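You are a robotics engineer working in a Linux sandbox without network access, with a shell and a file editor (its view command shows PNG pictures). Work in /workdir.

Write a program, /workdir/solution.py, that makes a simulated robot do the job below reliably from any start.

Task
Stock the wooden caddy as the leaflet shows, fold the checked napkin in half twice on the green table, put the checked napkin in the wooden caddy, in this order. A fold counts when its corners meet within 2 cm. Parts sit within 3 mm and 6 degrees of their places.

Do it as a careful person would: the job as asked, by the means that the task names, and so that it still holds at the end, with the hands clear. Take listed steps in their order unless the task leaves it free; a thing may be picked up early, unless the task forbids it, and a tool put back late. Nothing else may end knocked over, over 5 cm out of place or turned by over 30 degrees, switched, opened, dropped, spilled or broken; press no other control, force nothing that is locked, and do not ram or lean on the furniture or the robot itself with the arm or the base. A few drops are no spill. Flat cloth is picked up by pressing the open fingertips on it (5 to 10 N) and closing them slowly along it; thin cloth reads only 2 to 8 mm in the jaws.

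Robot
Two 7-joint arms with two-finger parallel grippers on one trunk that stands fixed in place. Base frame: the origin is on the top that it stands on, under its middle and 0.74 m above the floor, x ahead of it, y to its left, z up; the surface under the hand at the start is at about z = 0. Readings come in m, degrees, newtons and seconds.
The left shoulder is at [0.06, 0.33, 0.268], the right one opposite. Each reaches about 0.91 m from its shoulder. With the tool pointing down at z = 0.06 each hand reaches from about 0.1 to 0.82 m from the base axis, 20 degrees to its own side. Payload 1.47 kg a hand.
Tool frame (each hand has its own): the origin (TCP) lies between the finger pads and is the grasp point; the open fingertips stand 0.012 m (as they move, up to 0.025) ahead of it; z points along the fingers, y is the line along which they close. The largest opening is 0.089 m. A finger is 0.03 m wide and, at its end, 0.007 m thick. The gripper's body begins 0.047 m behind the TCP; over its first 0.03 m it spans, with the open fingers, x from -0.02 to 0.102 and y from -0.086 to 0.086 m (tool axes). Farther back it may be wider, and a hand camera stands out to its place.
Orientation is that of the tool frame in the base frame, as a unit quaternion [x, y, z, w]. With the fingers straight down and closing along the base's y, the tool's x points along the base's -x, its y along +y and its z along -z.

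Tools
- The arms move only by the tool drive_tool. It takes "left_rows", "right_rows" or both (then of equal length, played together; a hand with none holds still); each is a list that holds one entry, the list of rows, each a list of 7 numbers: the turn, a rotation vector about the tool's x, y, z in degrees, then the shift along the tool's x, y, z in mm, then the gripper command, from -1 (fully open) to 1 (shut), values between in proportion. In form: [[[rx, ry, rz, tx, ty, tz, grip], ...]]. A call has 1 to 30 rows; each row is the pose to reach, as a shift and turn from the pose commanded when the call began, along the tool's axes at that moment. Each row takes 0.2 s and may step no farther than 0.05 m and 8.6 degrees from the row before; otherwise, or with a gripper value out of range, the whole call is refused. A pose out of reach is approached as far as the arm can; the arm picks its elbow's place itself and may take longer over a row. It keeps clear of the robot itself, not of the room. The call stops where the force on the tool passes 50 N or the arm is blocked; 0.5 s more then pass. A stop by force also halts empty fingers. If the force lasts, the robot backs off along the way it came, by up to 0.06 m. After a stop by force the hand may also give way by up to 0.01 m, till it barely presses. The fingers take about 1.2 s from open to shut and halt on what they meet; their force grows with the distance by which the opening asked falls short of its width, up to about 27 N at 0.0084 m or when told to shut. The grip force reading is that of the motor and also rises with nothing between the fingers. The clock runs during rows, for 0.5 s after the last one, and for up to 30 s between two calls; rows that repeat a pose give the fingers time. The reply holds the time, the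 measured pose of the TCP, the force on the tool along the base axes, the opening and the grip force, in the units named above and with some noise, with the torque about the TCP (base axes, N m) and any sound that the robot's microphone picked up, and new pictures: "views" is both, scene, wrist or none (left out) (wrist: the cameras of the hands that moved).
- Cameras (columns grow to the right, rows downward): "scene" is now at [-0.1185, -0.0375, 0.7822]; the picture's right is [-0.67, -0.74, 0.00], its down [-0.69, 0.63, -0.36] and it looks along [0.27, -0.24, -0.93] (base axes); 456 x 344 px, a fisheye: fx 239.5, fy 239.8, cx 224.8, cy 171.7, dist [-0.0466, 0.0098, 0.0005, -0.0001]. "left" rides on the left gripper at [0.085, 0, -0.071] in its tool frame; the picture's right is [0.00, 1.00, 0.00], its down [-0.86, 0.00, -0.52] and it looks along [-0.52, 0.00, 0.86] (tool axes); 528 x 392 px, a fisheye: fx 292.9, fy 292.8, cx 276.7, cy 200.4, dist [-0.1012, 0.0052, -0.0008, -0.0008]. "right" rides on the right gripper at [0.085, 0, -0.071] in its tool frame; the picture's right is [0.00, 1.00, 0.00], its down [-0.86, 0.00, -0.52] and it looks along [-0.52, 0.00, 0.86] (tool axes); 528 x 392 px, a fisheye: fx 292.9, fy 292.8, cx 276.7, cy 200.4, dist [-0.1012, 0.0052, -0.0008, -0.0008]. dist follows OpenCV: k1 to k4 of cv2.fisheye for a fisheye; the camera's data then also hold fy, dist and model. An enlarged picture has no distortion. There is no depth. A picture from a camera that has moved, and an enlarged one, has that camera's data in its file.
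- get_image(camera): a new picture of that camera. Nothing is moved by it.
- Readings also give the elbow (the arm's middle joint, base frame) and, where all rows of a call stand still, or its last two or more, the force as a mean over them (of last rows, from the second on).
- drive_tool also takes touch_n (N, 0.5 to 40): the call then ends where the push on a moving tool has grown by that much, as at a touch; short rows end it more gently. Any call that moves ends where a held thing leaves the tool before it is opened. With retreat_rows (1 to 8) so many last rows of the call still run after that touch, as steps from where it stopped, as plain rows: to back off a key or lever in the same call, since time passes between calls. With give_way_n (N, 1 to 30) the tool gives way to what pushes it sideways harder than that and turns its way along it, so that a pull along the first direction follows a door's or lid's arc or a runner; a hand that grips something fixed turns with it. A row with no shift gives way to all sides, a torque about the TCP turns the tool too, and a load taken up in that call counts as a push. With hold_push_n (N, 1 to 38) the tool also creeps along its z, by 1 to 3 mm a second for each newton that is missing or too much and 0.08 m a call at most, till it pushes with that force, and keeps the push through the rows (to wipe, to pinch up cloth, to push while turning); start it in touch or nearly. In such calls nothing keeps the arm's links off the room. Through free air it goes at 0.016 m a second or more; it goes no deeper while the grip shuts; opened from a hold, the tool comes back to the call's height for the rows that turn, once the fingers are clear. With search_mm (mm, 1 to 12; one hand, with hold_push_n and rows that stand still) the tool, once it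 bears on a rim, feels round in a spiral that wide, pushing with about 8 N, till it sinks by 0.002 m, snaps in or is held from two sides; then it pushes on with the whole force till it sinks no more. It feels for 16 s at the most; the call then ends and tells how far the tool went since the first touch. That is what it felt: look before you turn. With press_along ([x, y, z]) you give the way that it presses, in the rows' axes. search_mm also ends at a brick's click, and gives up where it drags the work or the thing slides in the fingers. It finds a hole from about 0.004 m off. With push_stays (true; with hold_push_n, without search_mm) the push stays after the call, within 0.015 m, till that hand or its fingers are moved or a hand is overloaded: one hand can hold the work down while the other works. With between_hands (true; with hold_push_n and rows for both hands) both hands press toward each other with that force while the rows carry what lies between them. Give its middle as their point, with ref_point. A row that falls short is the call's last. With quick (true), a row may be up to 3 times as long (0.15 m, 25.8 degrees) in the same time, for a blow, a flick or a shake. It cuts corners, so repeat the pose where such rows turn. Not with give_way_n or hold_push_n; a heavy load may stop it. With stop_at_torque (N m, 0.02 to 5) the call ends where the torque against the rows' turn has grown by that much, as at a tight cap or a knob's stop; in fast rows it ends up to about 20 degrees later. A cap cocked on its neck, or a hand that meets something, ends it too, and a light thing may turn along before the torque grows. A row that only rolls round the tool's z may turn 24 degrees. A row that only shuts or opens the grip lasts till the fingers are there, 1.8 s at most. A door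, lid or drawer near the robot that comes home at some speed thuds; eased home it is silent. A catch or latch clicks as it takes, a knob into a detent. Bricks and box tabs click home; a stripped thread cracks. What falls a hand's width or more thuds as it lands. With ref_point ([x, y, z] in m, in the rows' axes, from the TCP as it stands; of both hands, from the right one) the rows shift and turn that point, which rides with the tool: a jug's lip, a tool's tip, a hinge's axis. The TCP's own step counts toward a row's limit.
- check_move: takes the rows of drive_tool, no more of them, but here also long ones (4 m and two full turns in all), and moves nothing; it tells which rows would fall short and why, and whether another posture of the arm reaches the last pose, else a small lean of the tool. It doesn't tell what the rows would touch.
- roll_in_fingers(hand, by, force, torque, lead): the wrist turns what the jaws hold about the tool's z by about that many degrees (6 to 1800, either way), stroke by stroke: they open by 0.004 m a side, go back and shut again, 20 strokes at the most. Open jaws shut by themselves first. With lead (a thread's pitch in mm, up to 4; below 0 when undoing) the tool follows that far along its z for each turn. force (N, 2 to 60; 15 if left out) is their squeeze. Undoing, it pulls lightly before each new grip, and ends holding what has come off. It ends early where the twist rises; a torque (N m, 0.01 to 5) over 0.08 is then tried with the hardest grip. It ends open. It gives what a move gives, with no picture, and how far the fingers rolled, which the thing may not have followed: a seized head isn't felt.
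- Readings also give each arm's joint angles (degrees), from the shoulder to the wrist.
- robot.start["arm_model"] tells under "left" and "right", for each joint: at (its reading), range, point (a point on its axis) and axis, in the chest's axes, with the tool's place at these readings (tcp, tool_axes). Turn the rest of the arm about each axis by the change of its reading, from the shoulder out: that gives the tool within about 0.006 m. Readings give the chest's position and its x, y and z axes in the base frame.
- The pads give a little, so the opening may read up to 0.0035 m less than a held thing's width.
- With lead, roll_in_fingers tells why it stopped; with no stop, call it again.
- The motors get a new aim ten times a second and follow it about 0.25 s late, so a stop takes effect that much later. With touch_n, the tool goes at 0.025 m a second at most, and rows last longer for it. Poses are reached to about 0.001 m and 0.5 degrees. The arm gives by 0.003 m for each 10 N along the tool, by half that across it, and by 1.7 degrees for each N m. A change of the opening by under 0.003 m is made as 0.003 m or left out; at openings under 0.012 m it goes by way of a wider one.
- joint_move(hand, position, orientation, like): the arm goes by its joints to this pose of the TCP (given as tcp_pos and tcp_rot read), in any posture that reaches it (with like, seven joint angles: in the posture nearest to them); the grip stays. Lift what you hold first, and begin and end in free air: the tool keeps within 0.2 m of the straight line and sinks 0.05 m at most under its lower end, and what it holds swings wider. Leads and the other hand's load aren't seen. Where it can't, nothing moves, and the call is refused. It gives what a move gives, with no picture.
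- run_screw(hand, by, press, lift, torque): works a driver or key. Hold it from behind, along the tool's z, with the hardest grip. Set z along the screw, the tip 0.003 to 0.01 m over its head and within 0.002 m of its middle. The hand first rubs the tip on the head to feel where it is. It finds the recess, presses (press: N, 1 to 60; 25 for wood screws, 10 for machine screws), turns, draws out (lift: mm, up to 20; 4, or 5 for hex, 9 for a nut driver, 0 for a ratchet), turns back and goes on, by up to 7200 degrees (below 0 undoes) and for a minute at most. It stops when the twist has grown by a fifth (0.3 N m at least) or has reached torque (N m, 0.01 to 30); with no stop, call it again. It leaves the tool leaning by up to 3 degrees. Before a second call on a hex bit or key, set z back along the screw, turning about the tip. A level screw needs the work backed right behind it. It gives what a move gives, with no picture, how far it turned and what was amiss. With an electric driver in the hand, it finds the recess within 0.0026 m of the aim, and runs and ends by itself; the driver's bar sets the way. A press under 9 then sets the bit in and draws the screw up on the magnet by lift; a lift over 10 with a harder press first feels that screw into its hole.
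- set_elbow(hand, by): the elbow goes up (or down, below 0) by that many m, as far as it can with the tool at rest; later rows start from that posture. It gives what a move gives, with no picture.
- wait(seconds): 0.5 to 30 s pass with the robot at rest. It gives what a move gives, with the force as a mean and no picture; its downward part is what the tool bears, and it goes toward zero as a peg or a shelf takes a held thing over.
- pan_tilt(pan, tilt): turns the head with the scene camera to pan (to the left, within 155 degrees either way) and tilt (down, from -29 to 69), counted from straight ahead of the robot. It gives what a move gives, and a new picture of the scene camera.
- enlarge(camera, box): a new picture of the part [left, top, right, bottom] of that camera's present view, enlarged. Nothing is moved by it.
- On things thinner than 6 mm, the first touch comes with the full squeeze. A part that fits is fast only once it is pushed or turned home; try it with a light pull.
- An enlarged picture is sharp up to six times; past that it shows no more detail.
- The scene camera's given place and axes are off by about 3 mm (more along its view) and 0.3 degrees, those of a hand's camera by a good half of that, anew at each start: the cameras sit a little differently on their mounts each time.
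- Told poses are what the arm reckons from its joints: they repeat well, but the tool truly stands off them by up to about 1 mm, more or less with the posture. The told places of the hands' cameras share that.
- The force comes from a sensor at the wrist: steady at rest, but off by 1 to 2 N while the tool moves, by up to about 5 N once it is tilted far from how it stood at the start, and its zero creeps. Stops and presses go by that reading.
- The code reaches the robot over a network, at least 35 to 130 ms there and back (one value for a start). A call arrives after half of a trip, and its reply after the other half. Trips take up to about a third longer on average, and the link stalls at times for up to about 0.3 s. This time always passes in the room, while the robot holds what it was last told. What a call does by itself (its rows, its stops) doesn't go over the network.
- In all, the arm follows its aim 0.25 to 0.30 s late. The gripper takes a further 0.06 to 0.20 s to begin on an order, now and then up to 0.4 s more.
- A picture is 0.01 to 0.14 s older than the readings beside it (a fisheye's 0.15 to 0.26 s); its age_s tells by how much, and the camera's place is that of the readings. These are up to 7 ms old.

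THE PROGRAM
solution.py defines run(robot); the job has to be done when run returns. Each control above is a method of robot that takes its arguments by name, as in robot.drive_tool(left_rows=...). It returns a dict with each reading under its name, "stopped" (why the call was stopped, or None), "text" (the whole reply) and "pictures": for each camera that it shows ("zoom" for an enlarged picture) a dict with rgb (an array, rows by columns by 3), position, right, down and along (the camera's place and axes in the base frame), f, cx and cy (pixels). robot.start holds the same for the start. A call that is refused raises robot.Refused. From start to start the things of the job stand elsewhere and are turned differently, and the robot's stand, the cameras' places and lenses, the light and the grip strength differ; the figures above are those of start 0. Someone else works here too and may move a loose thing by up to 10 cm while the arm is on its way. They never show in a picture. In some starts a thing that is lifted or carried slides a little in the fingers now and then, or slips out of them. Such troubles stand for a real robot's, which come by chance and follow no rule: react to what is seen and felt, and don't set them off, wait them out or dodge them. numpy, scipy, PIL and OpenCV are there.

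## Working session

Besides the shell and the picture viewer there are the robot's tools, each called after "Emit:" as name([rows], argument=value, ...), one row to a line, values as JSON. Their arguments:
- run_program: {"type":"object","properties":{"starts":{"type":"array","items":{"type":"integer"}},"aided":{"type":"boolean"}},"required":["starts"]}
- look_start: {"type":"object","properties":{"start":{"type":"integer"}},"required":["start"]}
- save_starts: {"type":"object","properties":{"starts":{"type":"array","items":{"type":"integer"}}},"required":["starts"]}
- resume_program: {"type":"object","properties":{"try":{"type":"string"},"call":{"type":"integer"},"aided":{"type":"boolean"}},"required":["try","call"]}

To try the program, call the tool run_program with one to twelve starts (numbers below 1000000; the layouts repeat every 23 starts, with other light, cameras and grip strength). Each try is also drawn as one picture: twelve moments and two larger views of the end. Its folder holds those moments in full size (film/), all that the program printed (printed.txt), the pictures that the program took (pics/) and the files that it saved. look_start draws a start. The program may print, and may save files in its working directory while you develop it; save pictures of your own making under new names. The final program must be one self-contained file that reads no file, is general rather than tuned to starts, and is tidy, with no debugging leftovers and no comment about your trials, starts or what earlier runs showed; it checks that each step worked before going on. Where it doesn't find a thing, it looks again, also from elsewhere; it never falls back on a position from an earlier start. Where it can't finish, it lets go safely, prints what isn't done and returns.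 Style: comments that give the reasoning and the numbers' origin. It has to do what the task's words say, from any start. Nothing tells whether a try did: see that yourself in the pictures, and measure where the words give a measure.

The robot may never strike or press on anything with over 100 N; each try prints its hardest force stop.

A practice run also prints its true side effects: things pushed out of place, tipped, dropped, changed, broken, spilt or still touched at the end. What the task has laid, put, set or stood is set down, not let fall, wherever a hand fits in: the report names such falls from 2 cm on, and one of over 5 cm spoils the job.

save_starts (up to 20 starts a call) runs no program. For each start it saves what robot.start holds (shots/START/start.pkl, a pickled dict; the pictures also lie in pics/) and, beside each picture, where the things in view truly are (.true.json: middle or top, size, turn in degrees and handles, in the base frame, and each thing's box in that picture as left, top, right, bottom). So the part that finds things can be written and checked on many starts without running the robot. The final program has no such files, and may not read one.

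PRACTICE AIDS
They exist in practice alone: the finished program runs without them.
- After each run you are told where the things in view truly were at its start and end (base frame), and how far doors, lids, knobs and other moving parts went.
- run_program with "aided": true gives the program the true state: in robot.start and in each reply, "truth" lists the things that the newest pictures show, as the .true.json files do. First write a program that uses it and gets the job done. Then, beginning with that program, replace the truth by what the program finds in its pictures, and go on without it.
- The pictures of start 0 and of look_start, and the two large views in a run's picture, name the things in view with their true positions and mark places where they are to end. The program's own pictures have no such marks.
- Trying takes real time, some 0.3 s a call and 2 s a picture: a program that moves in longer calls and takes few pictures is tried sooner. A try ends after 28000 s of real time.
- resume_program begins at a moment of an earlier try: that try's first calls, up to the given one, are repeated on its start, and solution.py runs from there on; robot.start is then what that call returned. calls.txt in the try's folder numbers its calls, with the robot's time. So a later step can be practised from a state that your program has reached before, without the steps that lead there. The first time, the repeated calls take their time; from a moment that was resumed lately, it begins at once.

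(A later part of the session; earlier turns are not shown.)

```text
truly, at the start (base frame, m): white shaker middle [0.717, -0.297, 0.048], turned 135.0 degrees; black shaker middle [0.674, -0.419, 0.048], turned 135.0 degrees; red sauce bottle middle [0.552, -0.462, 0.055], turned 135.0 degrees; green sauce bottle middle [0.729, -0.364, 0.055], turned 135.0 degrees; orange sauce bottle middle [0.607, -0.407, 0.055], turned 135.0 degrees; ranch bottle middle [0.662, -0.352, 0.055], turned 135.0 degrees; lime juice bottle middle [0.619, -0.474, 0.055], turned 135.0 degrees; checked napkin middle [0.194, 0.027, 0.014], its own corners [[0.247, 0.031, 0.001], [0.231, -0.055, 0.004], [0.12, -0.092, 0.001], [0.168, 0.155, 0.001]], 35% lying open; green table top [0.214, -0.26, 0.0], turned 135.0 degrees; wooden caddy top [0.508, -0.227, 0.006], turned 135.0 degrees; table caddy leaflet middle [0.334, -0.637, 0.133], turned 153.0 degrees; wooden caddy middle [0.486, -0.249, 0.015], turned 135.0 degrees; bottle board middle [0.654, -0.399, 0.004], turned 135.0 degrees
truly, at the end (base frame, m): white shaker middle [0.717, -0.297, 0.048], turned 135.0 degrees; black shaker middle [0.674, -0.419, 0.048], turned 135.0 degrees; red sauce bottle middle [0.552, -0.462, 0.055], turned 135.0 degrees; green sauce bottle middle [0.729, -0.364, 0.055], turned 135.0 degrees; orange sauce bottle middle [0.607, -0.407, 0.055], turned 135.0 degrees; ranch bottle middle [0.662, -0.352, 0.055], turned 135.0 degrees; lime juice bottle middle [0.619, -0.474, 0.055], turned 135.0 degrees; checked napkin middle [0.502, -0.231, 0.01], its own corners [[0.392, -0.223, 0.008], [0.394, -0.218, 0.008], [0.389, -0.221, 0.007], [0.393, -0.223, 0.009]], 25% lying open; green table top [0.214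, -0.26, 0.0], turned 135.0 degrees; wooden caddy top [0.508, -0.227, 0.006], turned 135.0 degrees; wooden caddy middle [0.486, -0.249, 0.015], turned 135.0 degrees; bottle board middle [0.654, -0.399, 0.004], turned 135.0 degrees; soup bowl middle [0.368, 0.679, 0.194], turned -135.0 degrees
{'back': 0.001, 'bite': 0.052, 'wmin': 0.002} cr(0.31 0.80) cr(0.20 0.41) cl(0.22 0.65) cl(0.20 0.60) lw2.5[13,7:0.9] cr(0.21 0.40) rw2.0[11,-10,-2:1.2] snag 0.81 D286 f(0:6,2 0.37 5,-2) f(1:0,4 0.28 1,5) 
 fold1@77 -4,2 -7,7 | P(348,168 0.92) el( 0.13 9,-3) er(0:3,0 0.12 7,-1) lw3.5[12,10,-2:1.0] rw4.7[-11,2,3:2.0] over 0.00 
 pinched2 1,-1,3 -7,3,0 J-157 | 
 hung 1,-1,3 -6,-8,2 J-150 | el( 0.26 -2,-18) er(1:4,3 0.30 -0,5) t(1:-0,2 0.41 g5,-5) stray 12.1 
 laid2 0,0,3 -8,-13,-1 J-161 | 
 hung 1,-1,3 -5,-5,2 J-147 | el( 0.27 1,-19) er(1:4,1 0.26 0,-0) t(1:0,2 0.40 g4,-1) stray 10.8 
 laid2 1,-1,2 -6,-10,-1 J-158 | 
 hung 0,0,3 -5,-4,2 J-150 | el( 0.27 -1,-17) er(1:4,0 0.24 -0,1) t(1:-0,2 0.40 g4,-3) stray 10.6 
 laid2 1,1,3 -6,-10,-1 J-161 | 
 hung 1,0,3 -5,-4,2 J-147 | el( 0.27 -1,-16) er(1:4,1 0.23 1,2) t(1:-1,2 0.40 g4,-3) stray 9.8 
 laid2 1,-1,3 -6,-9,-1 J-158 | 
 fold2@136 -6,-9 -1,-5 -1,-6 M11 | W(291,313) tray [1.4, -1.5, 0.0] 0.3 P(171,175 0.89) rw5.5[-5:2.5] 
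 pinched@149 -6,-9 -1,-4 -1,-6 M11 | 
 tray@154 1,-6 -3,-4 -2,-5 M6 | W(291,313) tray [-0.0, -0.1, 0.0] 0.0 room [-2.0, -4.1, 6.0] [48. 22.] [0.166 0.17 ] elb-326@69 real 714

start 160: the program ran to its end; ended at 238 s after 156 calls; force stops 0; side effects: none; picture: runs/122_start160/film.png
truly, at the start (base frame, m): white shaker middle [0.717, -0.297, 0.048], turned 135.0 degrees; black shaker middle [0.674, -0.419, 0.048], turned 135.0 degrees; red sauce bottle middle [0.552, -0.462, 0.055], turned 135.0 degrees; green sauce bottle middle [0.729, -0.364, 0.055], turned 135.0 degrees; orange sauce bottle middle [0.607, -0.407, 0.055], turned 135.0 degrees; ranch bottle middle [0.662, -0.352, 0.055], turned 135.0 degrees; lime juice bottle middle [0.619, -0.474, 0.055], turned 135.0 degrees; checked napkin middle [0.194, 0.027, 0.014], its own corners [[0.247, 0.031, 0.001], [0.231, -0.055, 0.004], [0.12, -0.092, 0.001], [0.168, 0.155, 0.001]], 35% lying open; green table top [0.214, -0.26, 0.0], turned 135.0 degrees; wooden caddy top [0.508, -0.227, 0.006], turned 135.0 degrees; table caddy leaflet middle [0.241, -0.581, 0.133], turned 146.0 degrees; wooden caddy middle [0.486, -0.249, 0.015], turned 135.0 degrees; bottle board middle [0.654, -0.399, 0.004], turned 135.0 degrees
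truly, at the end (base frame, m): white shaker middle [0.717, -0.297, 0.048], turned 135.0 degrees; black shaker middle [0.674, -0.419, 0.048], turned 135.0 degrees; red sauce bottle middle [0.552, -0.462, 0.055], turned 135.0 degrees; green sauce bottle middle [0.729, -0.364, 0.055], turned 135.0 degrees; orange sauce bottle middle [0.607, -0.407, 0.055], turned 135.0 degrees; ranch bottle middle [0.662, -0.352, 0.055], turned 135.0 degrees; lime juice bottle middle [0.619, -0.474, 0.055], turned 135.0 degrees; checked napkin middle [0.504, -0.236, 0.01], its own corners [[0.396, -0.23, 0.008], [0.395, -0.225, 0.008], [0.39, -0.228, 0.007], [0.395, -0.231, 0.009]], 25% lying open; green table top [0.214, -0.26, 0.0], turned 135.0 degrees; wooden caddy top [0.508, -0.227, 0.006], turned 135.0 degrees; wooden caddy middle [0.486, -0.249, 0.015], turned 135.0 degrees; bottle board middle [0.654, -0.399, 0.004], turned 135.0 degrees; table caddy leaflet middle [0.241, -0.581, 0.133], turned 146.0 degrees
{'back': 0.001, 'bite': 0.052, 'wmin': 0.002} cr(0.28 0.74) cr(0.18 0.35) cl(0.20 0.67) cl(0.19 0.60) lw2.6[8:1.3] cr(0.20 0.35) rw2.6[18,-9:0.8] snag 0.83 D289 f(0:1,2 0.35 4,-4) f(1:-1,-0 0.27 4,-5) 
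 fold1@76 -6,3 -6,6 | P(348,168 0.94) el( 0.14 8,1) er(0:2,-2 0.12 10,0) lw3.8[25,1,-15,-2:1.4] rw4.5[-6,-17,9,5:1.9] over 0.00 
 pinched2 1,-2,2 -4,5,0 J-155 | 
 hung 1,-2,2 -10,-4,0 J-147 | el( 0.24 -2,-13) er(2:-0,-2 0.30 -8,-6) t(1:-3,-0 0.37 g6,-10) stray 12.2 
 laid2 1,-2,2 -6,-14,1 J-160 | 
 hung 1,-2,1 -7,-1,0 J-146 | el( 0.27 -2,-15) er(1:1,-2 0.20 -4,3) t(1:-2,0 0.35 g7,-4) stray 8.8 
 laid2 1,-2,2 -4,-8,-1 J-159 | 
 hung 1,-2,2 -8,-1,0 J-145 | el( 0.29 2,-12) er(1:1,-1 0.21 1,5) t(1:-3,0 0.35 g3,-6) stray 9.6 
 laid2 1,-2,2 -6,-10,-1 J-158 | 
 hung 1,-4,2 -8,-1,-1 J-145 | el( 0.29 -1,-11) er(1:2,-1 0.21 -2,7) t(1:-2,-0 0.36 g6,-8) stray 9.7 
 laid2 0,-3,2 -5,-9,-1 J-157 | 
 fold2@136 -6,-10 -1,-6 -1,-4 M11 | W(290,315) tray [-0.7, -0.1, 0.0] -0.1 P(169,176 0.90) rw6.1[-2:2.5] 
 pinched@149 -6,-10 -2,-4 -1,-3 M11 | 
 tray@154 1,-6 -4,-4 -4,-3 M6 | W(291,315) tray [0.0, -0.1, 0.0] -0.0 room [-4.6, -7.9, 6.0] [48. 19.] [0.166 0.17 ] elb-330@49 real 708

start 161: the program ran to its end; ended at 209 s after 137 calls; force stops 0; side effects: none; picture: runs/122_start161/film.png
truly, at the start (base frame, m): white shaker middle [0.717, -0.297, 0.048], turned 135.0 degrees; black shaker middle [0.674, -0.419, 0.048], turned 135.0 degrees; red sauce bottle middle [0.552, -0.462, 0.055], turned 135.0 degrees; green sauce bottle middle [0.729, -0.364, 0.055], turned 135.0 degrees; orange sauce bottle middle [0.607, -0.407, 0.055], turned 135.0 degrees; ranch bottle middle [0.662, -0.352, 0.055], turned 135.0 degrees; lime juice bottle middle [0.619, -0.474, 0.055], turned 135.0 degrees; checked napkin middle [0.194, 0.027, 0.014], its own corners [[0.247, 0.031, 0.001], [0.231, -0.055, 0.004], [0.12, -0.092, 0.001], [0.168, 0.155, 0.001]], 35% lying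 open; green table top [0.214, -0.26, 0.0], turned 135.0 degrees; wooden caddy top [0.508, -0.227, 0.006], turned 135.0 degrees; table caddy leaflet middle [0.249, -0.608, 0.133], turned 127.0 degrees; wooden caddy middle [0.486, -0.249, 0.015], turned 135.0 degrees; bottle board middle [0.654, -0.399, 0.004], turned 135.0 degrees
truly, at the end (base frame, m): white shaker middle [0.717, -0.297, 0.048], turned 135.0 degrees; black shaker middle [0.674, -0.419, 0.048], turned 135.0 degrees; red sauce bottle middle [0.552, -0.462, 0.055], turned 135.0 degrees; green sauce bottle middle [0.729, -0.364, 0.055], turned 135.0 degrees; orange sauce bottle middle [0.607, -0.407, 0.055], turned 135.0 degrees; ranch bottle middle [0.662, -0.352, 0.055], turned 135.0 degrees; lime juice bottle middle [0.619, -0.474, 0.055], turned 135.0 degrees; checked napkin middle [0.504, -0.23, 0.01], its own corners [[0.395, -0.222, 0.008], [0.395, -0.223, 0.008], [0.39, -0.226, 0.007], [0.395, -0.223, 0.01]], 24% lying open; green table top [0.214, -0.26, 0.0], turned 135.0 degrees; wooden caddy top [0.508, -0.227, 0.006], turned 135.0 degrees; wooden caddy middle [0.486, -0.249, 0.015], turned 135.0 degrees; bottle board middle [0.654, -0.399, 0.004], turned 135.0 degrees; soup bowl middle [0.368, 0.679, 0.194], turned -135.0 degrees
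{'back': 0.001, 'bite': 0.052, 'wmin': 0.002} cr(0.30 0.74) cr(0.58 0.96) cl(0.22 0.65) cl(0.22 0.69) lw2.0[4:1.3] cr(0.29 0.38) rw2.4[2:1.3] snag 1.00 D283 f(0:-0,3 0.42 4,-4) f(1:0,1 0.32 6,-4) 
 fold1@70 -5,5 -8,3 | P(350,169 0.94) el( 0.14 8,-2) er(0:2,-2 0.13 6,-1) lw4.0[9:1.7] rw4.8[6:1.7] over 0.00 
 pinched2 1,-2,4 -8,1,0 J-156 | 
 hung 1,-2,4 -4,-6,1 J-148 | el( 0.23 -0,-20) er(2:3,-1 0.20 -7,-13) t(1:-1,0 0.23 g8,1) stray 10.9 
 laid2 1,-2,5 -4,-11,-1 J-160 | 
 hung 1,-1,4 -1,-3,1 J-146 | el( 0.18 6,-17) er(1:5,-1 0.17 2,-2) t(1:0,1 0.21 g3,0) stray 9.5 
 laid2 0,-1,5 -4,-9,-1 J-159 | 
 hung 1,-1,5 0,-3,0 J-146 | el( 0.17 1,-18) er(1:5,-1 0.15 -4,-5) t(1:-0,0 0.23 g9,4) stray 7.4 
 laid2 1,-1,5 -2,-8,-1 J-158 | 
 fold2@117 -2,-8 6,-3 6,-4 M9 | W(293,317) tray [-2.1, 1.3, 0.0] 0.4 P(171,179 0.94) rw6.4[3:2.5] 
 pinched@130 -4,-8 3,-0 4,-1 M10 | 
 tray@135 1,-6 0,0 1,1 M7 | W(293,317) tray [0.7, -1.5, 0.0] -0.0 room [-1.0, -2.0, 6.0] [51. 25.] [0.167 0.17 ] elb-323@62 real 606

start 162: the program ran to its end; ended at 211 s after 133 calls; force stops 0; side effects: none; picture: runs/122_start162/film.png
truly, at the start (base frame, m): white shaker middle [0.717, -0.297, 0.048], turned 135.0 degrees; black shaker middle [0.674, -0.419, 0.048], turned 135.0 degrees; red sauce bottle middle [0.552, -0.462, 0.055], turned 135.0 degrees; green sauce bottle middle [0.729, -0.364, 0.055], turned 135.0 degrees; orange sauce bottle middle [0.607, -0.407, 0.055], turned 135.0 degrees; ranch bottle middle [0.662, -0.352, 0.055], turned 135.0 degrees; lime juice bottle middle [0.619, -0.474, 0.055], turned 135.0 degrees; checked napkin middle [0.194, 0.027, 0.014], its own corners [[0.247, 0.031, 0.001], [0.231, -0.055, 0.004], [0.12, -0.092, 0.001], [0.168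, 0.155, 0.001]], 35% lying open; green table top [0.214, -0.26, 0.0], turned 135.0 degrees; wooden caddy top [0.508, -0.227, 0.006], turned 135.0 degrees; table caddy leaflet middle [0.346, -0.633, 0.133], turned 123.0 degrees; wooden caddy middle [0.486, -0.249, 0.015], turned 135.0 degrees; bottle board middle [0.654, -0.399, 0.004], turned 135.0 degrees
truly, at the end (base frame, m): white shaker middle [0.717, -0.297, 0.048], turned 135.0 degrees; black shaker middle [0.674, -0.419, 0.048], turned 135.0 degrees; red sauce bottle middle [0.552, -0.462, 0.055], turned 135.0 degrees; green sauce bottle middle [0.729, -0.364, 0.055], turned 135.0 degrees; orange sauce bottle middle [0.607, -0.407, 0.055], turned 135.0 degrees; ranch bottle middle [0.662, -0.352, 0.055], turned 135.0 degrees; lime juice bottle middle [0.619, -0.474, 0.055], turned 135.0 degrees; checked napkin middle [0.5, -0.231, 0.01], its own corners [[0.392, -0.219, 0.008], [0.39, -0.216, 0.008], [0.387, -0.218, 0.007], [0.391, -0.221, 0.009]], 25% lying open; green table top [0.214, -0.26, 0.0], turned 135.0 degrees; wooden caddy top [0.508, -0.227, 0.006], turned 135.0 degrees; wooden caddy middle [0.486, -0.249, 0.015], turned 135.0 degrees; bottle board middle [0.654, -0.399, 0.004], turned 135.0 degrees; soup bowl middle [0.368, 0.679, 0.194], turned -135.0 degrees; table caddy leaflet middle [0.346, -0.633, 0.133], turned 123.0 degrees
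{'back': 0.001, 'bite': 0.052, 'wmin': 0.002} cr(0.44 0.77) cr(0.20 0.41) cl(0.20 0.59) cl(0.19 0.62) lw2.3[28,-6:0.5] cr(0.21 0.36) rw2.3[-9:1.3] snag 0.88 D284 f(0:2,2 0.37 5,-3) f(1:1,1 0.28 6,-1) 
 fold1@75 -5,5 -7,-1 | P(345,168 0.94) el( 0.11 5,-0) er(0:3,-1 0.11 5,-0) lw4.4[18,4:1.2] rw4.7[1,-2:1.7] over 0.00 
 pinched2 1,-2,2 -6,-1,0 J-156 | 
 hung 1,-2,2 -13,-2,0 J-149 | el( 0.25 5,-14) er(1:4,-2 0.25 3,5) t(1:-0,1 0.35 g1,-8) stray 10.1 
 laid2 1,-3,3 -6,-11,-1 J-161 | 
 hung 1,-2,3 -11,1,-1 J-146 | el( 0.25 4,-12) er(1:4,-0 0.18 1,5) t(1:-0,1 0.36 g3,-6) stray 6.9 
 laid2 1,-2,2 -4,-7,-1 J-158 | 
 fold2@113 -4,-7 -1,-4 -1,-2 M8 | W(290,314) tray [-0.7, -1.5, 0.0] 0.5 P(170,174 0.92) rw6.0[6:2.5] 
 pinched@126 -4,-7 -1,-3 -1,-1 M8 | 
 tray@131 1,-4 -4,-3 -4,-1 M5 | W(290,313) tray [-0.7, -0.1, 0.0] 0.0 room [1.1, -4.6, 6.0] [44. 20.] [0.167 0.17 ] elb-329@50 real 613

start 163: the program ran to its end; ended at 361 s after 254 calls; force stops 0; side effects: none; picture: runs/122_start163/film.png
truly, at the start (base frame, m): white shaker middle [0.717, -0.297, 0.048], turned 135.0 degrees; black shaker middle [0.674, -0.419, 0.048], turned 135.0 degrees; red sauce bottle middle [0.552, -0.462, 0.055], turned 135.0 degrees; green sauce bottle middle [0.729, -0.364, 0.055], turned 135.0 degrees; orange sauce bottle middle [0.607, -0.407, 0.055], turned 135.0 degrees; ranch bottle middle [0.662, -0.352, 0.055], turned 135.0 degrees; lime juice bottle middle [0.619, -0.474, 0.055], turned 135.0 degrees; checked napkin middle [0.194, 0.027, 0.014], its own corners [[0.247, 0.031, 0.001], [0.231, -0.055, 0.004], [0.12, -0.092, 0.001], [0.168, 0.155, 0.001]], 35% lying open; green table top [0.214, -0.26, 0.0], turned 135.0 degrees; wooden caddy top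 [0.508, -0.227, 0.006], turned 135.0 degrees; table caddy leaflet middle [0.264, -0.628, 0.133], turned 122.0 degrees; wooden caddy middle [0.486, -0.249, 0.015], turned 135.0 degrees
truly, at the end (base frame, m): white shaker middle [0.717, -0.297, 0.048], turned 135.0 degrees; black shaker middle [0.674, -0.419, 0.048], turned 135.0 degrees; red sauce bottle middle [0.552, -0.462, 0.055], turned 135.0 degrees; green sauce bottle middle [0.729, -0.364, 0.055], turned 135.0 degrees; orange sauce bottle middle [0.607, -0.407, 0.055], turned 135.0 degrees; ranch bottle middle [0.662, -0.352, 0.055], turned 135.0 degrees; lime juice bottle middle [0.619, -0.474, 0.055], turned 135.0 degrees; checked napkin middle [0.504, -0.233, 0.01], its own corners [[0.399, -0.224, 0.009], [0.395, -0.223, 0.008], [0.39, -0.227, 0.007], [0.399, -0.226, 0.009]], 25% lying open; green table top [0.214, -0.26, 0.0], turned 135.0 degrees; wooden caddy top [0.508, -0.227, 0.006], turned 135.0 degrees; wooden caddy middle [0.486, -0.249, 0.015], turned 135.0 degrees; bottle board middle [0.654, -0.399, 0.004], turned 135.0 degrees; soup bowl middle [0.368, 0.679, 0.194], turned -135.0 degrees
{'back': 0.001, 'bite': 0.052, 'wmin': 0.002} cr(0.35 0.82) cr(0.20 0.43) cl(0.23 0.66) cl(0.23 0.65) lw2.4[9,8:1.0] cr(0.21 0.38) rw2.0[0:1.3] snag 0.87 D285 f(0:-0,2 0.37 6,-1) f(1:-2,2 0.27 4,-1) 
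 fold1@76 -8,4 -7,10 | P(347,168 0.94) el( 0.14 10,3) er(0:-0,-3 0.09 7,0) lw4.0[24,-0:1.0] rw12.4[-6,-6:1.7] over 0.48 
 pinched2 -14,-3,30 -6,8,0 J-157 | 
 again@95 -5,-5 -6,8 | el( 0.17 -1,-1) er(3:4,-2 0.13 2,-0) lw4.4[12,6,8:1.3] rw12.8[-13,-12,5:2.5] over 0.00 
 pinched2 -11,-1,21 -7,8,1 J-155 | 
 again@110 -4,-4 -7,8 | el( 0.20 -2,3) er(3:4,-2 0.12 6,5) lw11.2[16,6,-13,6,15,-1:1.2] rw11.6[-8,-15,-11,22,-5,-3:1.8] over 0.00 
 pinched2 -6,-2,15 -7,8,1 J-155 | 
 again@128 -4,-5 -8,8 | AFRESH I can't pinch both layers at the end of the strip P(344,170 0.92) el( 0.21 4,-2) er(3:3,-2 0.13 8,2) lw4.0[15,13,-0,-12,6,4:1.2] rw12.0[-7,-6,-17,2,15,-3:1.8] over 0.00 
 pinched2 -5,-2,15 -7,7,1 J-154 | 
 again@156 -4,-4 -7,7 | el( 0.18 0,2) er(3:5,-1 0.13 2,2) lw11.2[17,11,-3:0.9] rw11.6[-12,-9,8:2.1] over 1.00 
 pinched2 -26,-7,33 -7,8,1 J-153 | 
 again@171 -3,-4 -7,8 | el( 0.19 2,1) er(3:3,-2 0.14 3,-0) lw4.0[21,4:1.1] rw3.6[-23,6:2.4] over 0.00 
 pinched2 0,6,4 -7,7,0 J-152 | 
 hung 0,6,4 -9,-6,2 J-148 | el( 0.18 4,-9) er(1:0,-1 0.33 -6,10) t(1:-3,-1 0.41 g9,-9) stray 13.1 
 laid2 0,6,3 -8,-15,2 J-160 | 
 hung 0,6,3 -3,-4,2 J-147 | el( 0.16 1,-7) er(1:1,0 0.29 -10,11) t(1:-3,-1 0.39 g14,-10) stray 11.3 
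 laid2 0,6,3 -8,-13,0 J-160 | 
 hung 0,6,4 -6,-4,2 J-147 | el( 0.17 2,-8) er(1:0,-2 0.26 -10,7) t(1:-3,-1 0.40 g13,-8) stray 11.0 
 laid2 0,6,3 -7,-13,0 J-160 | 
 hung -1,6,4 -6,-3,1 J-147 | el( 0.16 3,-5) er(1:0,-0 0.28 -8,12) t(1:-3,-0 0.40 g11,-12) stray 12.0 
 laid2 0,6,3 -8,-12,0 J-160 | 
 hung 0,6,4 -7,-3,1 J-147 | el( 0.18 2,-8) er(1:0,-2 0.27 -10,7) t(1:-2,-1 0.41 g13,-8) stray 10.1 
 laid2 0,6,4 -7,-11,-1 J-160 | 
 fold2@234 -7,-11 -1,0 1,1 M15 | W(289,312) tray [1.1, -1.9, 0.0] 1.0 P(172,175 0.89) rw5.2[4:2.5] 
 pinched@247 -7,-11 -1,1 2,2 M16 | 
 tray@252 1,-6 -5,1 -4,2 M10 | W(290,312) tray [0.3, -0.5, 0.0] -0.0 room [-9.5, -3.5, 6.0] [45. 24.] [0.166 0.169] elb-328@50 real 1095
```

```bash
cd /workdir && cat src/80_fold.py
```

```text
class Folder(ClothHands):
    """Spreads the napkin, folds it twice and lays it in the caddy's tray.

    It works in a lane beside the caddy that runs `out` to the table's edge; `side` is to the left of that."""

    LET_OUT = ClothHands.BITE - ClothHands.PLEAT_LOSS
    DROP = NAPKIN - LET_OUT                 # how far the napkin hangs from the fingertips
    HANDS_APART = 0.131                     # back to back, their wrists may touch from 0.127 m on
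    INSET = 0.025                           # of a pinch from the corner; from nearer, the corner curls when let go
    STRIP_INSET = 0.022                     # at the strip's open side; a corner that the pads cover slides up them

    def __init__(self, place):
        super().__init__(place)
        self.near, self.far = HANDS[::-1] if place.caddy.middle[1] < 0 else HANDS       # to the caddy
        edge, self.out = self.find_edge()
        self.side = left_of(self.out)
        self.lead = SIDE[self.near] * self.side                                         # toward the caddy
        # The lane's middle at the edge. Hanging cloth billows, so it keeps 27 mm from the caddy's wall.
        self.brink = (edge @ self.out) * self.out + (
            place.caddy.tray @ self.lead - TRAY_SIZE[0] / 2 - WALL - 0.027 - NAPKIN / 2) * self.lead
        self.way_back = None                                # the points through which to lay what hangs back down

    def find_napkin(self):
        """The napkin's outline, and the head's view that shows it."""
        self.place.park()
        for pose in self.place.HEAD_POSES:
            view = self.place.look_with_head(*pose)
            outline = napkin_outline(view, Grid([0.35, 0, 0.005], (0.55, 0.8), 0.003))
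            if outline is not None:
                return outline, view
        raise Trouble("I can't find the napkin")

    def find_edge(self):
        """A point on the table's edge beyond the napkin, and the way out there."""
        outline, whole = self.find_napkin()
        for view in chain([whole], (self.place.look_with_head(*pose) for pose in self.place.HEAD_POSES)):
            edge = table_edge(view, outline.mean(0))
            if edge:
                return edge
        raise Trouble("I can't see the table's edge")

    def survey(self, around, z=0.004):
        """The rectangle round the folded napkin, from the near hand right above it."""
        for _ in range(4):
            view = self.look_at(self.near, around, -self.out, 0.17)
            outline = napkin_outline(view, Grid(at(around, z), 0.3, 0.001))
            if outline is None:
                around = self.find_napkin()[0].mean(0)
                continue
            patch = Patch(outline, self.lead)
            if apart(patch.middle, around) < 0.025:         # else the picture may cut it off
                note('patch', patch)  # DEV
                return patch
            around = patch.middle
        raise Trouble("I can't see the whole napkin from above")

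    def find_corners(self):
        """The flat corners that the head sees, the plainest first."""
        outline, whole = self.find_napkin()
        pixels = whole.pixels(outline)
        box = np.clip([pixels.min(0) - 20, pixels.max(0) + 20], 0, whole.tone.shape[1::-1]).astype(int)
        view = View(self.rig.call("enlarge", camera="scene", box=box.ravel().tolist())["pictures"]["zoom"])
        return search_corners(view, at(outline.min(0) + outline.max(0), 0.004) / 2, 0.7 * np.ptp(outline, axis=0).max(),
                              range(0, 360, 6), 2, 0.002)

    @staticmethod
    def hems(hand, corner):
        """Directions from a corner that the hand is to take: along the hem to be held, and along the side."""
        return (corner.first, corner.second)[::SIDE[hand]]

    def facing(self, hand, corner):
        """Along the held hem, from the right hand to the left."""
        return -SIDE[hand] * self.hems(hand, corner)[0]

    def choose_pair(self, corners):
        """Two corners {hand: corner} at the ends of one hem, which the stripes tell, with room for both hands."""
        def suits(hand, corner):
            return abs(self.rig.wrist_angle(hand, corner.point, self.facing(hand, corner))) < 165

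        pairs = [(left.misfit + right.misfit, left, right) for left in corners for right in corners
                 if left.stripes == (right.stripes[1], 1 - right.stripes[0]) and left.point[1] - right.point[1] > 0.18
                 and suits("left", left) and suits("right", right)]
        return dict(zip(HANDS, min(pairs, key=lambda pair: pair[0])[1:])) if pairs else None

    def approach(self, hand, corner):
        """Comes from in front with the elbow turned outward: folded up tight, it would stick out behind."""
        ahead = unit(at(corner.point - SHOULDER[hand] + [0.2, 0, 0]))
        with suppress(Trouble):                             # close to the other hand, only straight moves are allowed
            self.rig.swing(hand, at(corner.point + 0.1 * ahead, 0.17), self.facing(hand, corner), 30 * (hand == self.near))

    def inspect(self, hand, corner):
        """The corner as measured from close by, and whether its pattern shows it flat as far in as the fingers go."""
        view = self.look_at(hand, corner.inside(CHECK), self.facing(hand, corner))
        corner = measure_corner(view, corner.point, corner.first, 0.02, 2, stripes=[corner.stripes])
        wider = measure_corner(view, corner.point, corner.first, 0.003, 4, 4, stripes=[corner.stripes])
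        note('corner', hand, corner.point, corner.misfit, wider.point, wider.misfit)  # DEV
        if corner.misfit > 0.8:
            raise Trouble("the napkin's corner isn't where I saw it")
        return (wider, True) if wider.misfit < 0.5 else (corner, False)

    def smooth(self, hand, corner, spot, by):
        """Drags the cloth at a spot near the corner, unless the hand would have no room where the corner goes."""
        keep_off = [(SHOULDER[hand], 0.19), (MAST, 0.12)] + [(self.place.caddy.hole(n), 0.11) for n in range(HOLES)]
        if any(apart(corner.point + by, point) < room for point, room in keep_off):
            return False
        self.rub(hand, spot, self.facing(hand, corner), by)
        corner.point = corner.point + by
        return True

    def draw_out(self, hand, corner):
        """Draws the corner away from the rest, a bite's length at a time, till no pleat crosses it."""
        for drags_left in (2, 1, 0):
            corner, flat = self.inspect(hand, corner)
            if flat or not drags_left or not self.smooth(hand, corner, corner.inside(CHECK),
                                                         -self.BITE * self.hems(hand, corner)[1]):
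                return corner, flat

    def snagged(self, hand, corner):
        """Whether the cloth stands up behind the inner finger; it should slope down from the pinch and hide the table.

        Only the right hand's camera stands outside the side hem, where that shows."""
        along, inward = self.hems(hand, corner)
        behind = lattice([self.rig.tip(hand) - self.INSET * along + 0.022 * inward], span(along, 0.003, 3), span(inward, 0.012, 25))
        note('snag', '%.2f' % cloth_share(self.place.look(hand), behind)) if hand == "right" else 0  # DEV
        return hand == "right" and cloth_share(self.place.look(hand), behind) < 0.4

    def take_corner(self, hand, corner, spread):
        """Drawing out raises a ridge toward the corner, which can snag on the fingers; spreading the side smooths it."""
        for tries_left in (2, 1, 0):
            if spread:
                along, inward = self.hems(hand, corner)
                self.smooth(hand, corner, corner.point + 0.012 * along + 0.065 * inward, -0.012 * along)
            corner, _ = self.inspect(hand, corner)
            along, inward = self.hems(hand, corner)
            self.pinch({hand: (corner.point + self.INSET * along, self.facing(hand, corner), -inward)})
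            self.rig.shift([hand], 0.012 * UP, rest=1)
            doubled = self.rig.width(hand) > self.ONE_LAYER
            spread = self.holds(hand) and tries_left and self.snagged(hand, corner)
            if self.holds(hand) and not doubled and not spread:
                return
            self.let_out([hand], -inward)
            if doubled:
                corner, spread = self.draw_out(hand, corner)
        raise Trouble("I can't pinch a single corner of the napkin")

    def stretch(self):
        """Draws the held hem taut, to about 1 N; returns its length between the hands."""
        rig = self.rig

        def pull():
            return (rig.force("right") - rig.force("left")) @ self.side / 2

        slack = pull()
        while pull() - slack < 0.75 and apart(rig.pos("left"), rig.pos("right")) < NAPKIN + 0.01:
            rig.move({hand: [(rig.pos(hand) + 0.004 * SIDE[hand] * self.side, rig.rot(hand))] for hand in HANDS})
        width = apart(rig.pos("left"), rig.pos("right")) - 0.002 * (pull() - slack)   # the arms give 2 mm a newton
        self.grips = {hand: (SIDE[hand] * width / 2 * self.side, down(self.side)) for hand in HANDS}
        note('width', width)  # DEV
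        return width

    def hang_up(self, width):
        """Lifts the held corners and brings them over the lane, that far apart."""
        rig, routes = self.rig, {}
        self.grips = {hand: (SIDE[hand] * width / 2 * self.side, down(self.side)) for hand in HANDS}
        # Heaped near the edge and with its hem drawn out, it can be taken up again.
        self.way_back = self.lane([(-0.06, self.DROP + 0.03), (-0.06, self.DROP - 0.08), (0, 0.15), (-0.06, 0.08),
                                   (-0.11, 0.035), (-0.17, 0.03)])
        for hand in HANDS:
            tip, turn = rig.tip(hand), heading(rig.facing(hand))
            goal = self.brink - 0.075 * self.out + self.grips[hand][0]
            routes[hand] = [(at(tip + part * (goal - tip), z),
                             down(way(turn + min(1, 1.6 * part) * wrap(heading(self.side) - turn))))
                            for part, z in ((0.15, 0.12), (0.35, 0.25), (1, 0.36))]
        self.tips(routes, step=0.03)

    def lane(self, way_points):
        """Points over the lane's middle, from (distance beyond the table's edge, height)."""
        return [at(self.brink + far * self.out, z) for far, z in way_points]

    def take_hem(self):
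        """Ends with the napkin hanging from a taut hem."""
        corners = self.choose_pair(self.find_corners())
        if not corners:
            raise Trouble("I can't see two corners of one hem")
        flat = {}
        for hand in (self.near, self.far):
            self.approach(hand, corners[hand])
            corners[hand], flat[hand] = self.draw_out(hand, corners[hand])
        for hand in (self.far, self.near):
            self.take_corner(hand, corners[hand], spread=flat[hand])
        self.red_hem = corners["left"].stripes[0]
        self.red_side = {"left": corners["left"].stripes[1], "right": corners["right"].stripes[0]}
        self.hang_up(0.24)
        if abs(self.stretch() - (NAPKIN - 2 * self.INSET + 0.006)) > 0.015:      # stretched by 6 mm
            raise Trouble("the hands don't hold the two ends of one hem")

    def lay_half(self):
        """Lays the hanging napkin's lower half on the table; returns its corners, seen to lie flat."""
        drop = self.DROP
        # Hung beyond the table's edge and drawn in over it, the cloth is brushed free of folds.
        comb = [(0.025, drop + 0.045), (0.025, drop - 0.065), (-0.045, drop - 0.08), (-0.175, 0.145), (-0.285, 0.10)]
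        for brushing in (comb, []):
            self.carry(self.lane(brushing + [(-0.27, 0.25), (-0.28, drop + 0.03)]), rest=5)
            # Set down at a shallow angle, its hem trails rather than tucks under. It is drawn on till
            # the spine lies just inside the edge; then the hands come back to look.
            self.carry(self.lane([(-0.26, drop + 0.005), (-0.15, drop - 0.035), (-0.04, 0.17), (0.065, 0.10),
                                  (-0.02, 0.125)]), rest=2)
            free, flat = {}, True
            for hand in HANDS:
                due = self.brink - 0.19 * self.out + SIDE[hand] * NAPKIN / 2 * self.side
                free[hand] = corner_between(self.place.look(hand), due, [(-SIDE[hand] * self.side, 1 - self.red_hem),
                                                                         (self.out, self.red_side[hand])], 0.03)
                note('free', hand, free[hand].point, free[hand].misfit, free[hand].stripes, mm(free[hand].point - due))  # DEV
                flat &= free[hand].misfit < 0.65 and abs((free[hand].point - due) @ self.out) < 0.014
            stage('laid')  # DEV
            if TUNE.get('force', 0): flat = False; TUNE['force'] -= 1  # DEV
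            if flat:
                return {hand: at(corner.point) for hand, corner in free.items()}
            self.carry(self.lane([(-0.08, 0.22), (-0.12, drop + 0.045)]))
        raise Trouble("the napkin doesn't hang flat from the fingers")

    def bring_over(self, point, ahead, turn):
        """Ends a fold. Let go from 3 cm, the pleat opens in the air; from lower it jams, standing on its edge."""
        self.carry([at(point - short * ahead, z) for short, z in ((0.07, 0.09), (0.025, 0.045), (0, 0.03))], turn, 0.02, rest=1)
        self.let_out(HANDS, ahead)

    def fold_once(self):
        """Brings the held hem over onto the free one; returns the middle of the strip."""
        self.take_hem()
        free = self.lay_half()
        hem = free["left"] - free["right"]
        turn = Rot.from_euler("z", heading(hem) - heading(self.side), degrees=True)
        middle, out = free["right"] + hem / 2, turn.apply(self.out)
        # Set back by 6 mm at the end to be pinched next, the top layer leaves the lower one to the outer fingers.
        self.bring_over(middle + (self.LET_OUT + TUNE.get('back',-0.002)) * out + 0.006 * self.lead, -out, turn)
        stage('fold1')  # DEV
        return middle + NAPKIN / 4 * out

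    def end_corners(self, guesses, inward, back, reach):
        """The outline's corners at an end of the strip, which points `back`."""
        corners = {}
        for hand, guess in guesses.items():
            corner = corner_between(self.place.look(hand), guess, [(inward[hand], None), (-back, None)], reach, 2)
            note('end', hand, corner.point, corner.misfit, mm(corner.point - guess))  # DEV
            if corner.misfit > 0.55:                        # a straight edge would give 0.67
                raise Trouble("the end of the strip isn't where it should be")
            corners[hand] = at(corner.point)
        return corners

    def take_end(self, ends, inward, back):
        """Both hands pinch both layers at the strip's end; returns where its corners were."""
        rig, near, far = self.rig, self.near, self.far
        for _ in range(3):
            self.tips({hand: [(at(ends[hand] - 0.02 * back + 0.01 * inward[hand], 0.07), down(inward[hand]))]
                       for hand in HANDS}, rest=2, opening=0.08)
            ends = self.end_corners(ends, inward, back, 0.02)
            # A rounded end of the spine makes the strip seem narrower than it is.
            ends[far] = ends[far] + max(0, NAPKIN / 2 - 0.005 - (ends[far] - ends[near]) @ inward[near]) * inward[near]
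            spare = (ends[far] - ends[near]) @ inward[near] - self.HANDS_APART
            # The spine is clamped first. Else the lower layer slides sideways round it instead of rising.
            insets = {far: min(CHECK, spare - self.STRIP_INSET), near: self.STRIP_INSET}
            self.pinch({hand: (ends[hand] + inset * inward[hand], inward[hand], back) for hand, inset in insets.items()},
                       layers=2)
            rig.shift(HANDS, 0.02 * UP, rest=1)
            # A layer that has stayed on the table sticks out beyond the outer finger.
            beyond = at(ends[near] - 0.012 * back + 0.015 * inward[near], 0.002) + level_shifts(0.004, 5)
            left_over = cloth_share(self.place.look(near), beyond)
            note('over', '%.2f' % left_over); stage('pinched2')  # DEV
            # Two pleats read 3 to 6 mm. From 8 mm on the cloth is wedged crosswise, and a layer will drop out.
            if left_over < 0.15 and self.ONE_LAYER < rig.width(near) < 0.008 and self.holds(far):
                return ends
            self.let_out(HANDS, back)
            stage('again')  # DEV
        raise Trouble("I can't pinch both layers at the end of the strip")

    def lay_end(self, ends, inward, back):
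        """Hangs the strip up and trails its lower half onto the table, the other way up.

        Returns the corners of that end, and by how much its lower layer sticks out at the open side."""
        rig, near, drop, out = self.rig, self.near, self.DROP, inward[self.near]
        middle = at(rig.tip("left") + rig.tip("right")) / 2
        self.grips = {hand: (at(rig.tip(hand) - middle), down(inward[hand])) for hand in HANDS}
        due = {hand: ends[hand] - 0.118 * back for hand in HANDS}       # that far the way below drags it

        def along(way_points):
            return [at(middle - ahead * back, z) for ahead, z in way_points]

        self.way_back = along([(0.345, drop + 0.045), (0.335, drop), (0.24, drop - 0.04), (0.14, 0.16), (0.06, 0.07),
                               (0.02, 0.03)])
        self.carry(along([(0.015, 0.05), (0.04, 0.2)]))
        # The layers settle a little better each time that they hang.
        for allowed in (0.005, 0.007, 0.009, 0.011, 0.012):
            self.carry(along([(0, drop + 0.03)]), rest=5)
            stage('hung')  # DEV
            self.carry(along([(0.02, drop + 0.005), (0.14, drop - 0.035), (0.25, 0.17), (0.345, 0.10), (0.26, 0.125)]), rest=2)
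            free = self.end_corners(due, inward, back, 0.035)
            view = self.place.look(near)
            # Only its pattern shows the top layer's corner, which lies somewhere inside the outline's.
            top = corner_between(view, free[near] + 0.01 * (out - back),
                                 [(-back, 1 - self.red_hem), (out, self.red_side[near])], 0.014, 4, 8, rim=0)
            free[near] = at(top.point)
            beside = lattice([top.point], np.linspace(-0.04, -0.02, 5)[:, None] * back, np.linspace(-0.04, 0, 81)[:, None] * out)
            stray = 0.04 * cloth_share(view, beside)
            note('top', near, top.point, top.misfit, at(due[near] - top.point)); note('stray', '%.1f' % (stray * 1000)); stage('laid2')  # DEV
            if stray < allowed and top.misfit < 0.65 and max(apart(free[hand], due[hand]) for hand in HANDS) < 0.03:
                return free, stray
            self.carry(along([(0.2, 0.2), (0.1, drop + 0.03)]))
            rig.raise_elbows()
        raise Trouble("the strip doesn't lie flat")

    def survey_strip(self, around):
        """Clears the hands from the first fold and measures it."""
        rig, near, far = self.rig, self.near, self.far
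        raised = {hand: (at(rig.tip(hand), max(0.14, rig.tip(hand)[2])), rig.rot(hand)) for hand in HANDS}
        self.tips({far: [raised[far], (at(around + 0.26 * self.out - 0.06 * self.lead, 0.17), down(-self.lead))],
                   near: [raised[near], (at(around, 0.17), down(-self.out))]})
        rig.swing(far, at(around + 0.24 * self.out - 0.1 * self.lead, 0.2), -self.out)
        return self.survey(around)

    def fold_again(self, strip):
        """Like the first fold, from the strip's far end; returns the middle of the packet."""
        rig, near, far = self.rig, self.near, self.far
        back = -strip.along
        out = left_of(back) * np.sign(left_of(back) @ self.out)
        inward = {near: out, far: -out}                     # back to back, the hands' bodies have room
        ends = {hand: strip.middle + NAPKIN / 2 * back - strip.size[1] / 2 * inward[hand] for hand in HANDS}
        rig.swing(near, at(ends[near] - 0.08 * back + 0.02 * out, 0.2), out, 30)
        ends = self.take_end(ends, inward, back)
        free, stray = self.lay_end(ends, inward, back)
        turn = Rot.from_euler("z", heading(free[far] - free[near]) - heading(ends[far] - ends[near]), degrees=True)
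        ahead, out = turn.apply(back), turn.apply(out)
        # The held corners land 17 mm beside the fingertips and 39 mm ahead; they go midway between the two below.
        tip = free[near] + (0.017 - stray / 2) * out - 0.039 * ahead
        self.bring_over(tip - turn.apply(self.grips[near][0]), ahead, turn)
        stage('fold2')  # DEV
        self.tips({far: [(at(rig.tip(far) + 0.15 * out, 0.17), down(-out))]})
        around = (free[near] + free[far]) / 2 - NAPKIN / 4 * ahead
        rig.go(near, at(rig.pos(near), 0.22))
        rig.swing(near, at(around, 0.2), -self.out)
        return around

    def put_down(self):
        """Trails what hangs from the hands back onto the lane, the way up that it was, and lets go."""
        rig = self.rig
        if len(self.grips) == 2:
            for point in [at((rig.tip("left") + rig.tip("right")) / 2, self.DROP + 0.045)] + self.way_back:
                with suppress(Trouble):                     # whatever goes wrong, the way leads on down to the table
                    rig.raise_elbows()
                    self.carry([point])
            self.let_out(HANDS, unit(at(self.way_back[-1] - self.way_back[0])))
        self.grips = {}
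        rig.play({hand: [(rig.pos(hand), rig.rot(hand), 0.05)] * 4 for hand in HANDS})
        self.place.park()

    def open_out(self, around):
        """Undoes the first fold. Fingers that both stand on the strip gather its top layer alone."""
        rig, out = self.rig, self.out
        rig.swing(self.near, at(around, 0.22), -out)
        strip = self.survey(around)
        for hand in (self.near, self.far):
            along = -SIDE[hand] * self.side
            corner = strip.outline[np.argmin(strip.outline @ (0.5 * along + out))]
            rig.swing(hand, at(corner + 0.1 * out, 0.19), self.side, 30 * (hand == self.near))
            for depth in (0.03, 0.02, 0.04):
                view = self.look_at(hand, corner + CHECK * (along + out), self.side)
                corner = corner_between(view, corner, [(along, None), (out, None)], 0.02, 2).point
                self.pinch({hand: (corner + 0.03 * along + depth * out, self.side, -out)})
                stage('opening')  # DEV
                if self.holds(hand) and rig.width(hand) < self.ONE_LAYER:
                    break
                rig.shift([hand], 0.02 * UP)
                self.let_out([hand], -out)
            else:
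                raise Trouble("I can't open the napkin out again")
        self.hang_up(0.24)
        self.stretch()
        self.put_down()
        stage('opened')  # DEV

    def fold(self):
        """Folds twice, going back a step where one goes wrong; returns the middle of the packet."""
        middle, askew = None, False
        for attempts_left in reversed(range(5)):
            try:
                if askew:
                    self.open_out(middle)
                    middle, askew = None, False
                if middle is None:
                    middle = self.fold_once()
                strip = self.survey_strip(middle)
                # Layers that miss each other by 2 cm make the outline that much longer, or half as much wider.
                # The spine's loop stands up at the ends, which adds 1 cm to the length in the picture.
                askew = np.any(np.abs(strip.size - [NAPKIN + 0.01, NAPKIN / 2]) > [0.02, 0.01]) or strip.filled < 0.87
                if askew:
                    raise Trouble("the corners of the first fold don't meet")
                return self.fold_again(strip)
            except Trouble as trouble:
                note('AFRESH', trouble)  # DEV
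                if not attempts_left:
                    raise
                self.put_down()

    def look_at_tray(self):
        """A view of the caddy from above, which also tells where it stands now."""
        place = self.place
        for aside in (0, 0.08, -0.08):
            view = self.look_at(self.near, place.caddy.tray + aside * place.caddy.along, -self.out, 0.2)
            caddy = find_tray(view, place.caddy)
            if caddy:
                note('tray', mm(caddy.tray - place.caddy.tray), '%.1f' % (heading(caddy.along) - heading(place.caddy.along)))  # DEV
                place.caddy = caddy
                return view
        raise Trouble("I can't see the caddy's tray")

    def take_packet(self, around):
        """Pinches its crease, which encloses all its layers; returns the way out there, and the bite."""
        hand = self.near
        # Toward the closed side, the spine keeps the sheets from sliding on each other.
        # The wider bite is surer of the inner sheet, but doesn't always open out flat again.
        for aside, bite in ((0.03, TUNE.get('bite',0.06)), (0.04, 0.07), (0.045, 0.07), (0.035, 0.07)):
            packet = self.survey(around, 0.006)
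            if packet.size.max() > NAPKIN / 2 + 0.035:
                raise Trouble("the napkin has come unfolded")
            around, lead = packet.middle, packet.along
            facing = left_of(lead) * -np.sign(left_of(lead) @ self.out)
            spot = around - aside * facing
            self.pinch({hand: (spot + packet.reach(spot, lead) * lead, facing, lead)}, bite, 4)
            self.place.look(hand); stage('pinched')  # DEV
            if self.rig.width(hand) > TUNE.get('wmin',0.004):                # less is the outer sheet alone
                # Trailed, it swings a third of the way into line behind the pinch.
                self.grips = {hand: (-2 / 3 * aside * facing, down(facing))}
                return lead, bite
            self.rig.shift([hand], 0.02 * UP)
            self.let_out([hand], lead, bite)
            stage('again2')  # DEV
        raise Trouble("I can't pinch all the layers of the folded napkin")

    def stow(self, around):
        """Trails the packet over the caddy's wall into the tray."""
        place, hand = self.place, self.near
        self.look_at_tray()
        lead, bite = self.take_packet(around)
        self.rig.shift([hand], 0.01 * lead + 0.04 * UP, step=0.025)
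        # The pleat, let out, brings the packet's middle onto the tray's.
        into = place.caddy.along * np.sign(place.caddy.along @ lead)
        end = place.caddy.tray + (NAPKIN / 4 - bite + self.PLEAT_LOSS) * into
        turn = Rot.from_euler("z", heading(into) - heading(lead), degrees=True)
        self.carry([at(end - short * into, z) for short, z in ((0.235, 0.075), (0.145, 0.075), (0.06, 0.05), (0, 0.02))],
                   turn, 0.02, rest=2)
        self.let_out([hand], into, bite)
        stage('tray')  # DEV
        view, caddy = self.look_at_tray(), place.caddy
        outline = napkin_outline(view, Grid(at(caddy.tray, 0.012), 0.25, 0.001))
        note('room', mm(outline.mean(0) - caddy.tray), np.round(1000 * (np.array(TRAY_SIZE) / 2 - np.abs((outline - caddy.tray) @ np.array([caddy.along, caddy.front]).T).max(0))), Patch(outline, into).size.round(3))  # DEV
        if outline is None or np.any(np.abs((outline - caddy.tray) @ np.array([caddy.along, caddy.front]).T)
                                     > np.array(TRAY_SIZE) / 2 + WALL):
            raise Trouble("the napkin doesn't lie within the tray")
        if Patch(outline, into).size.max() > NAPKIN / 2 + 0.035:
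            raise Trouble("the napkin has come unfolded")
```

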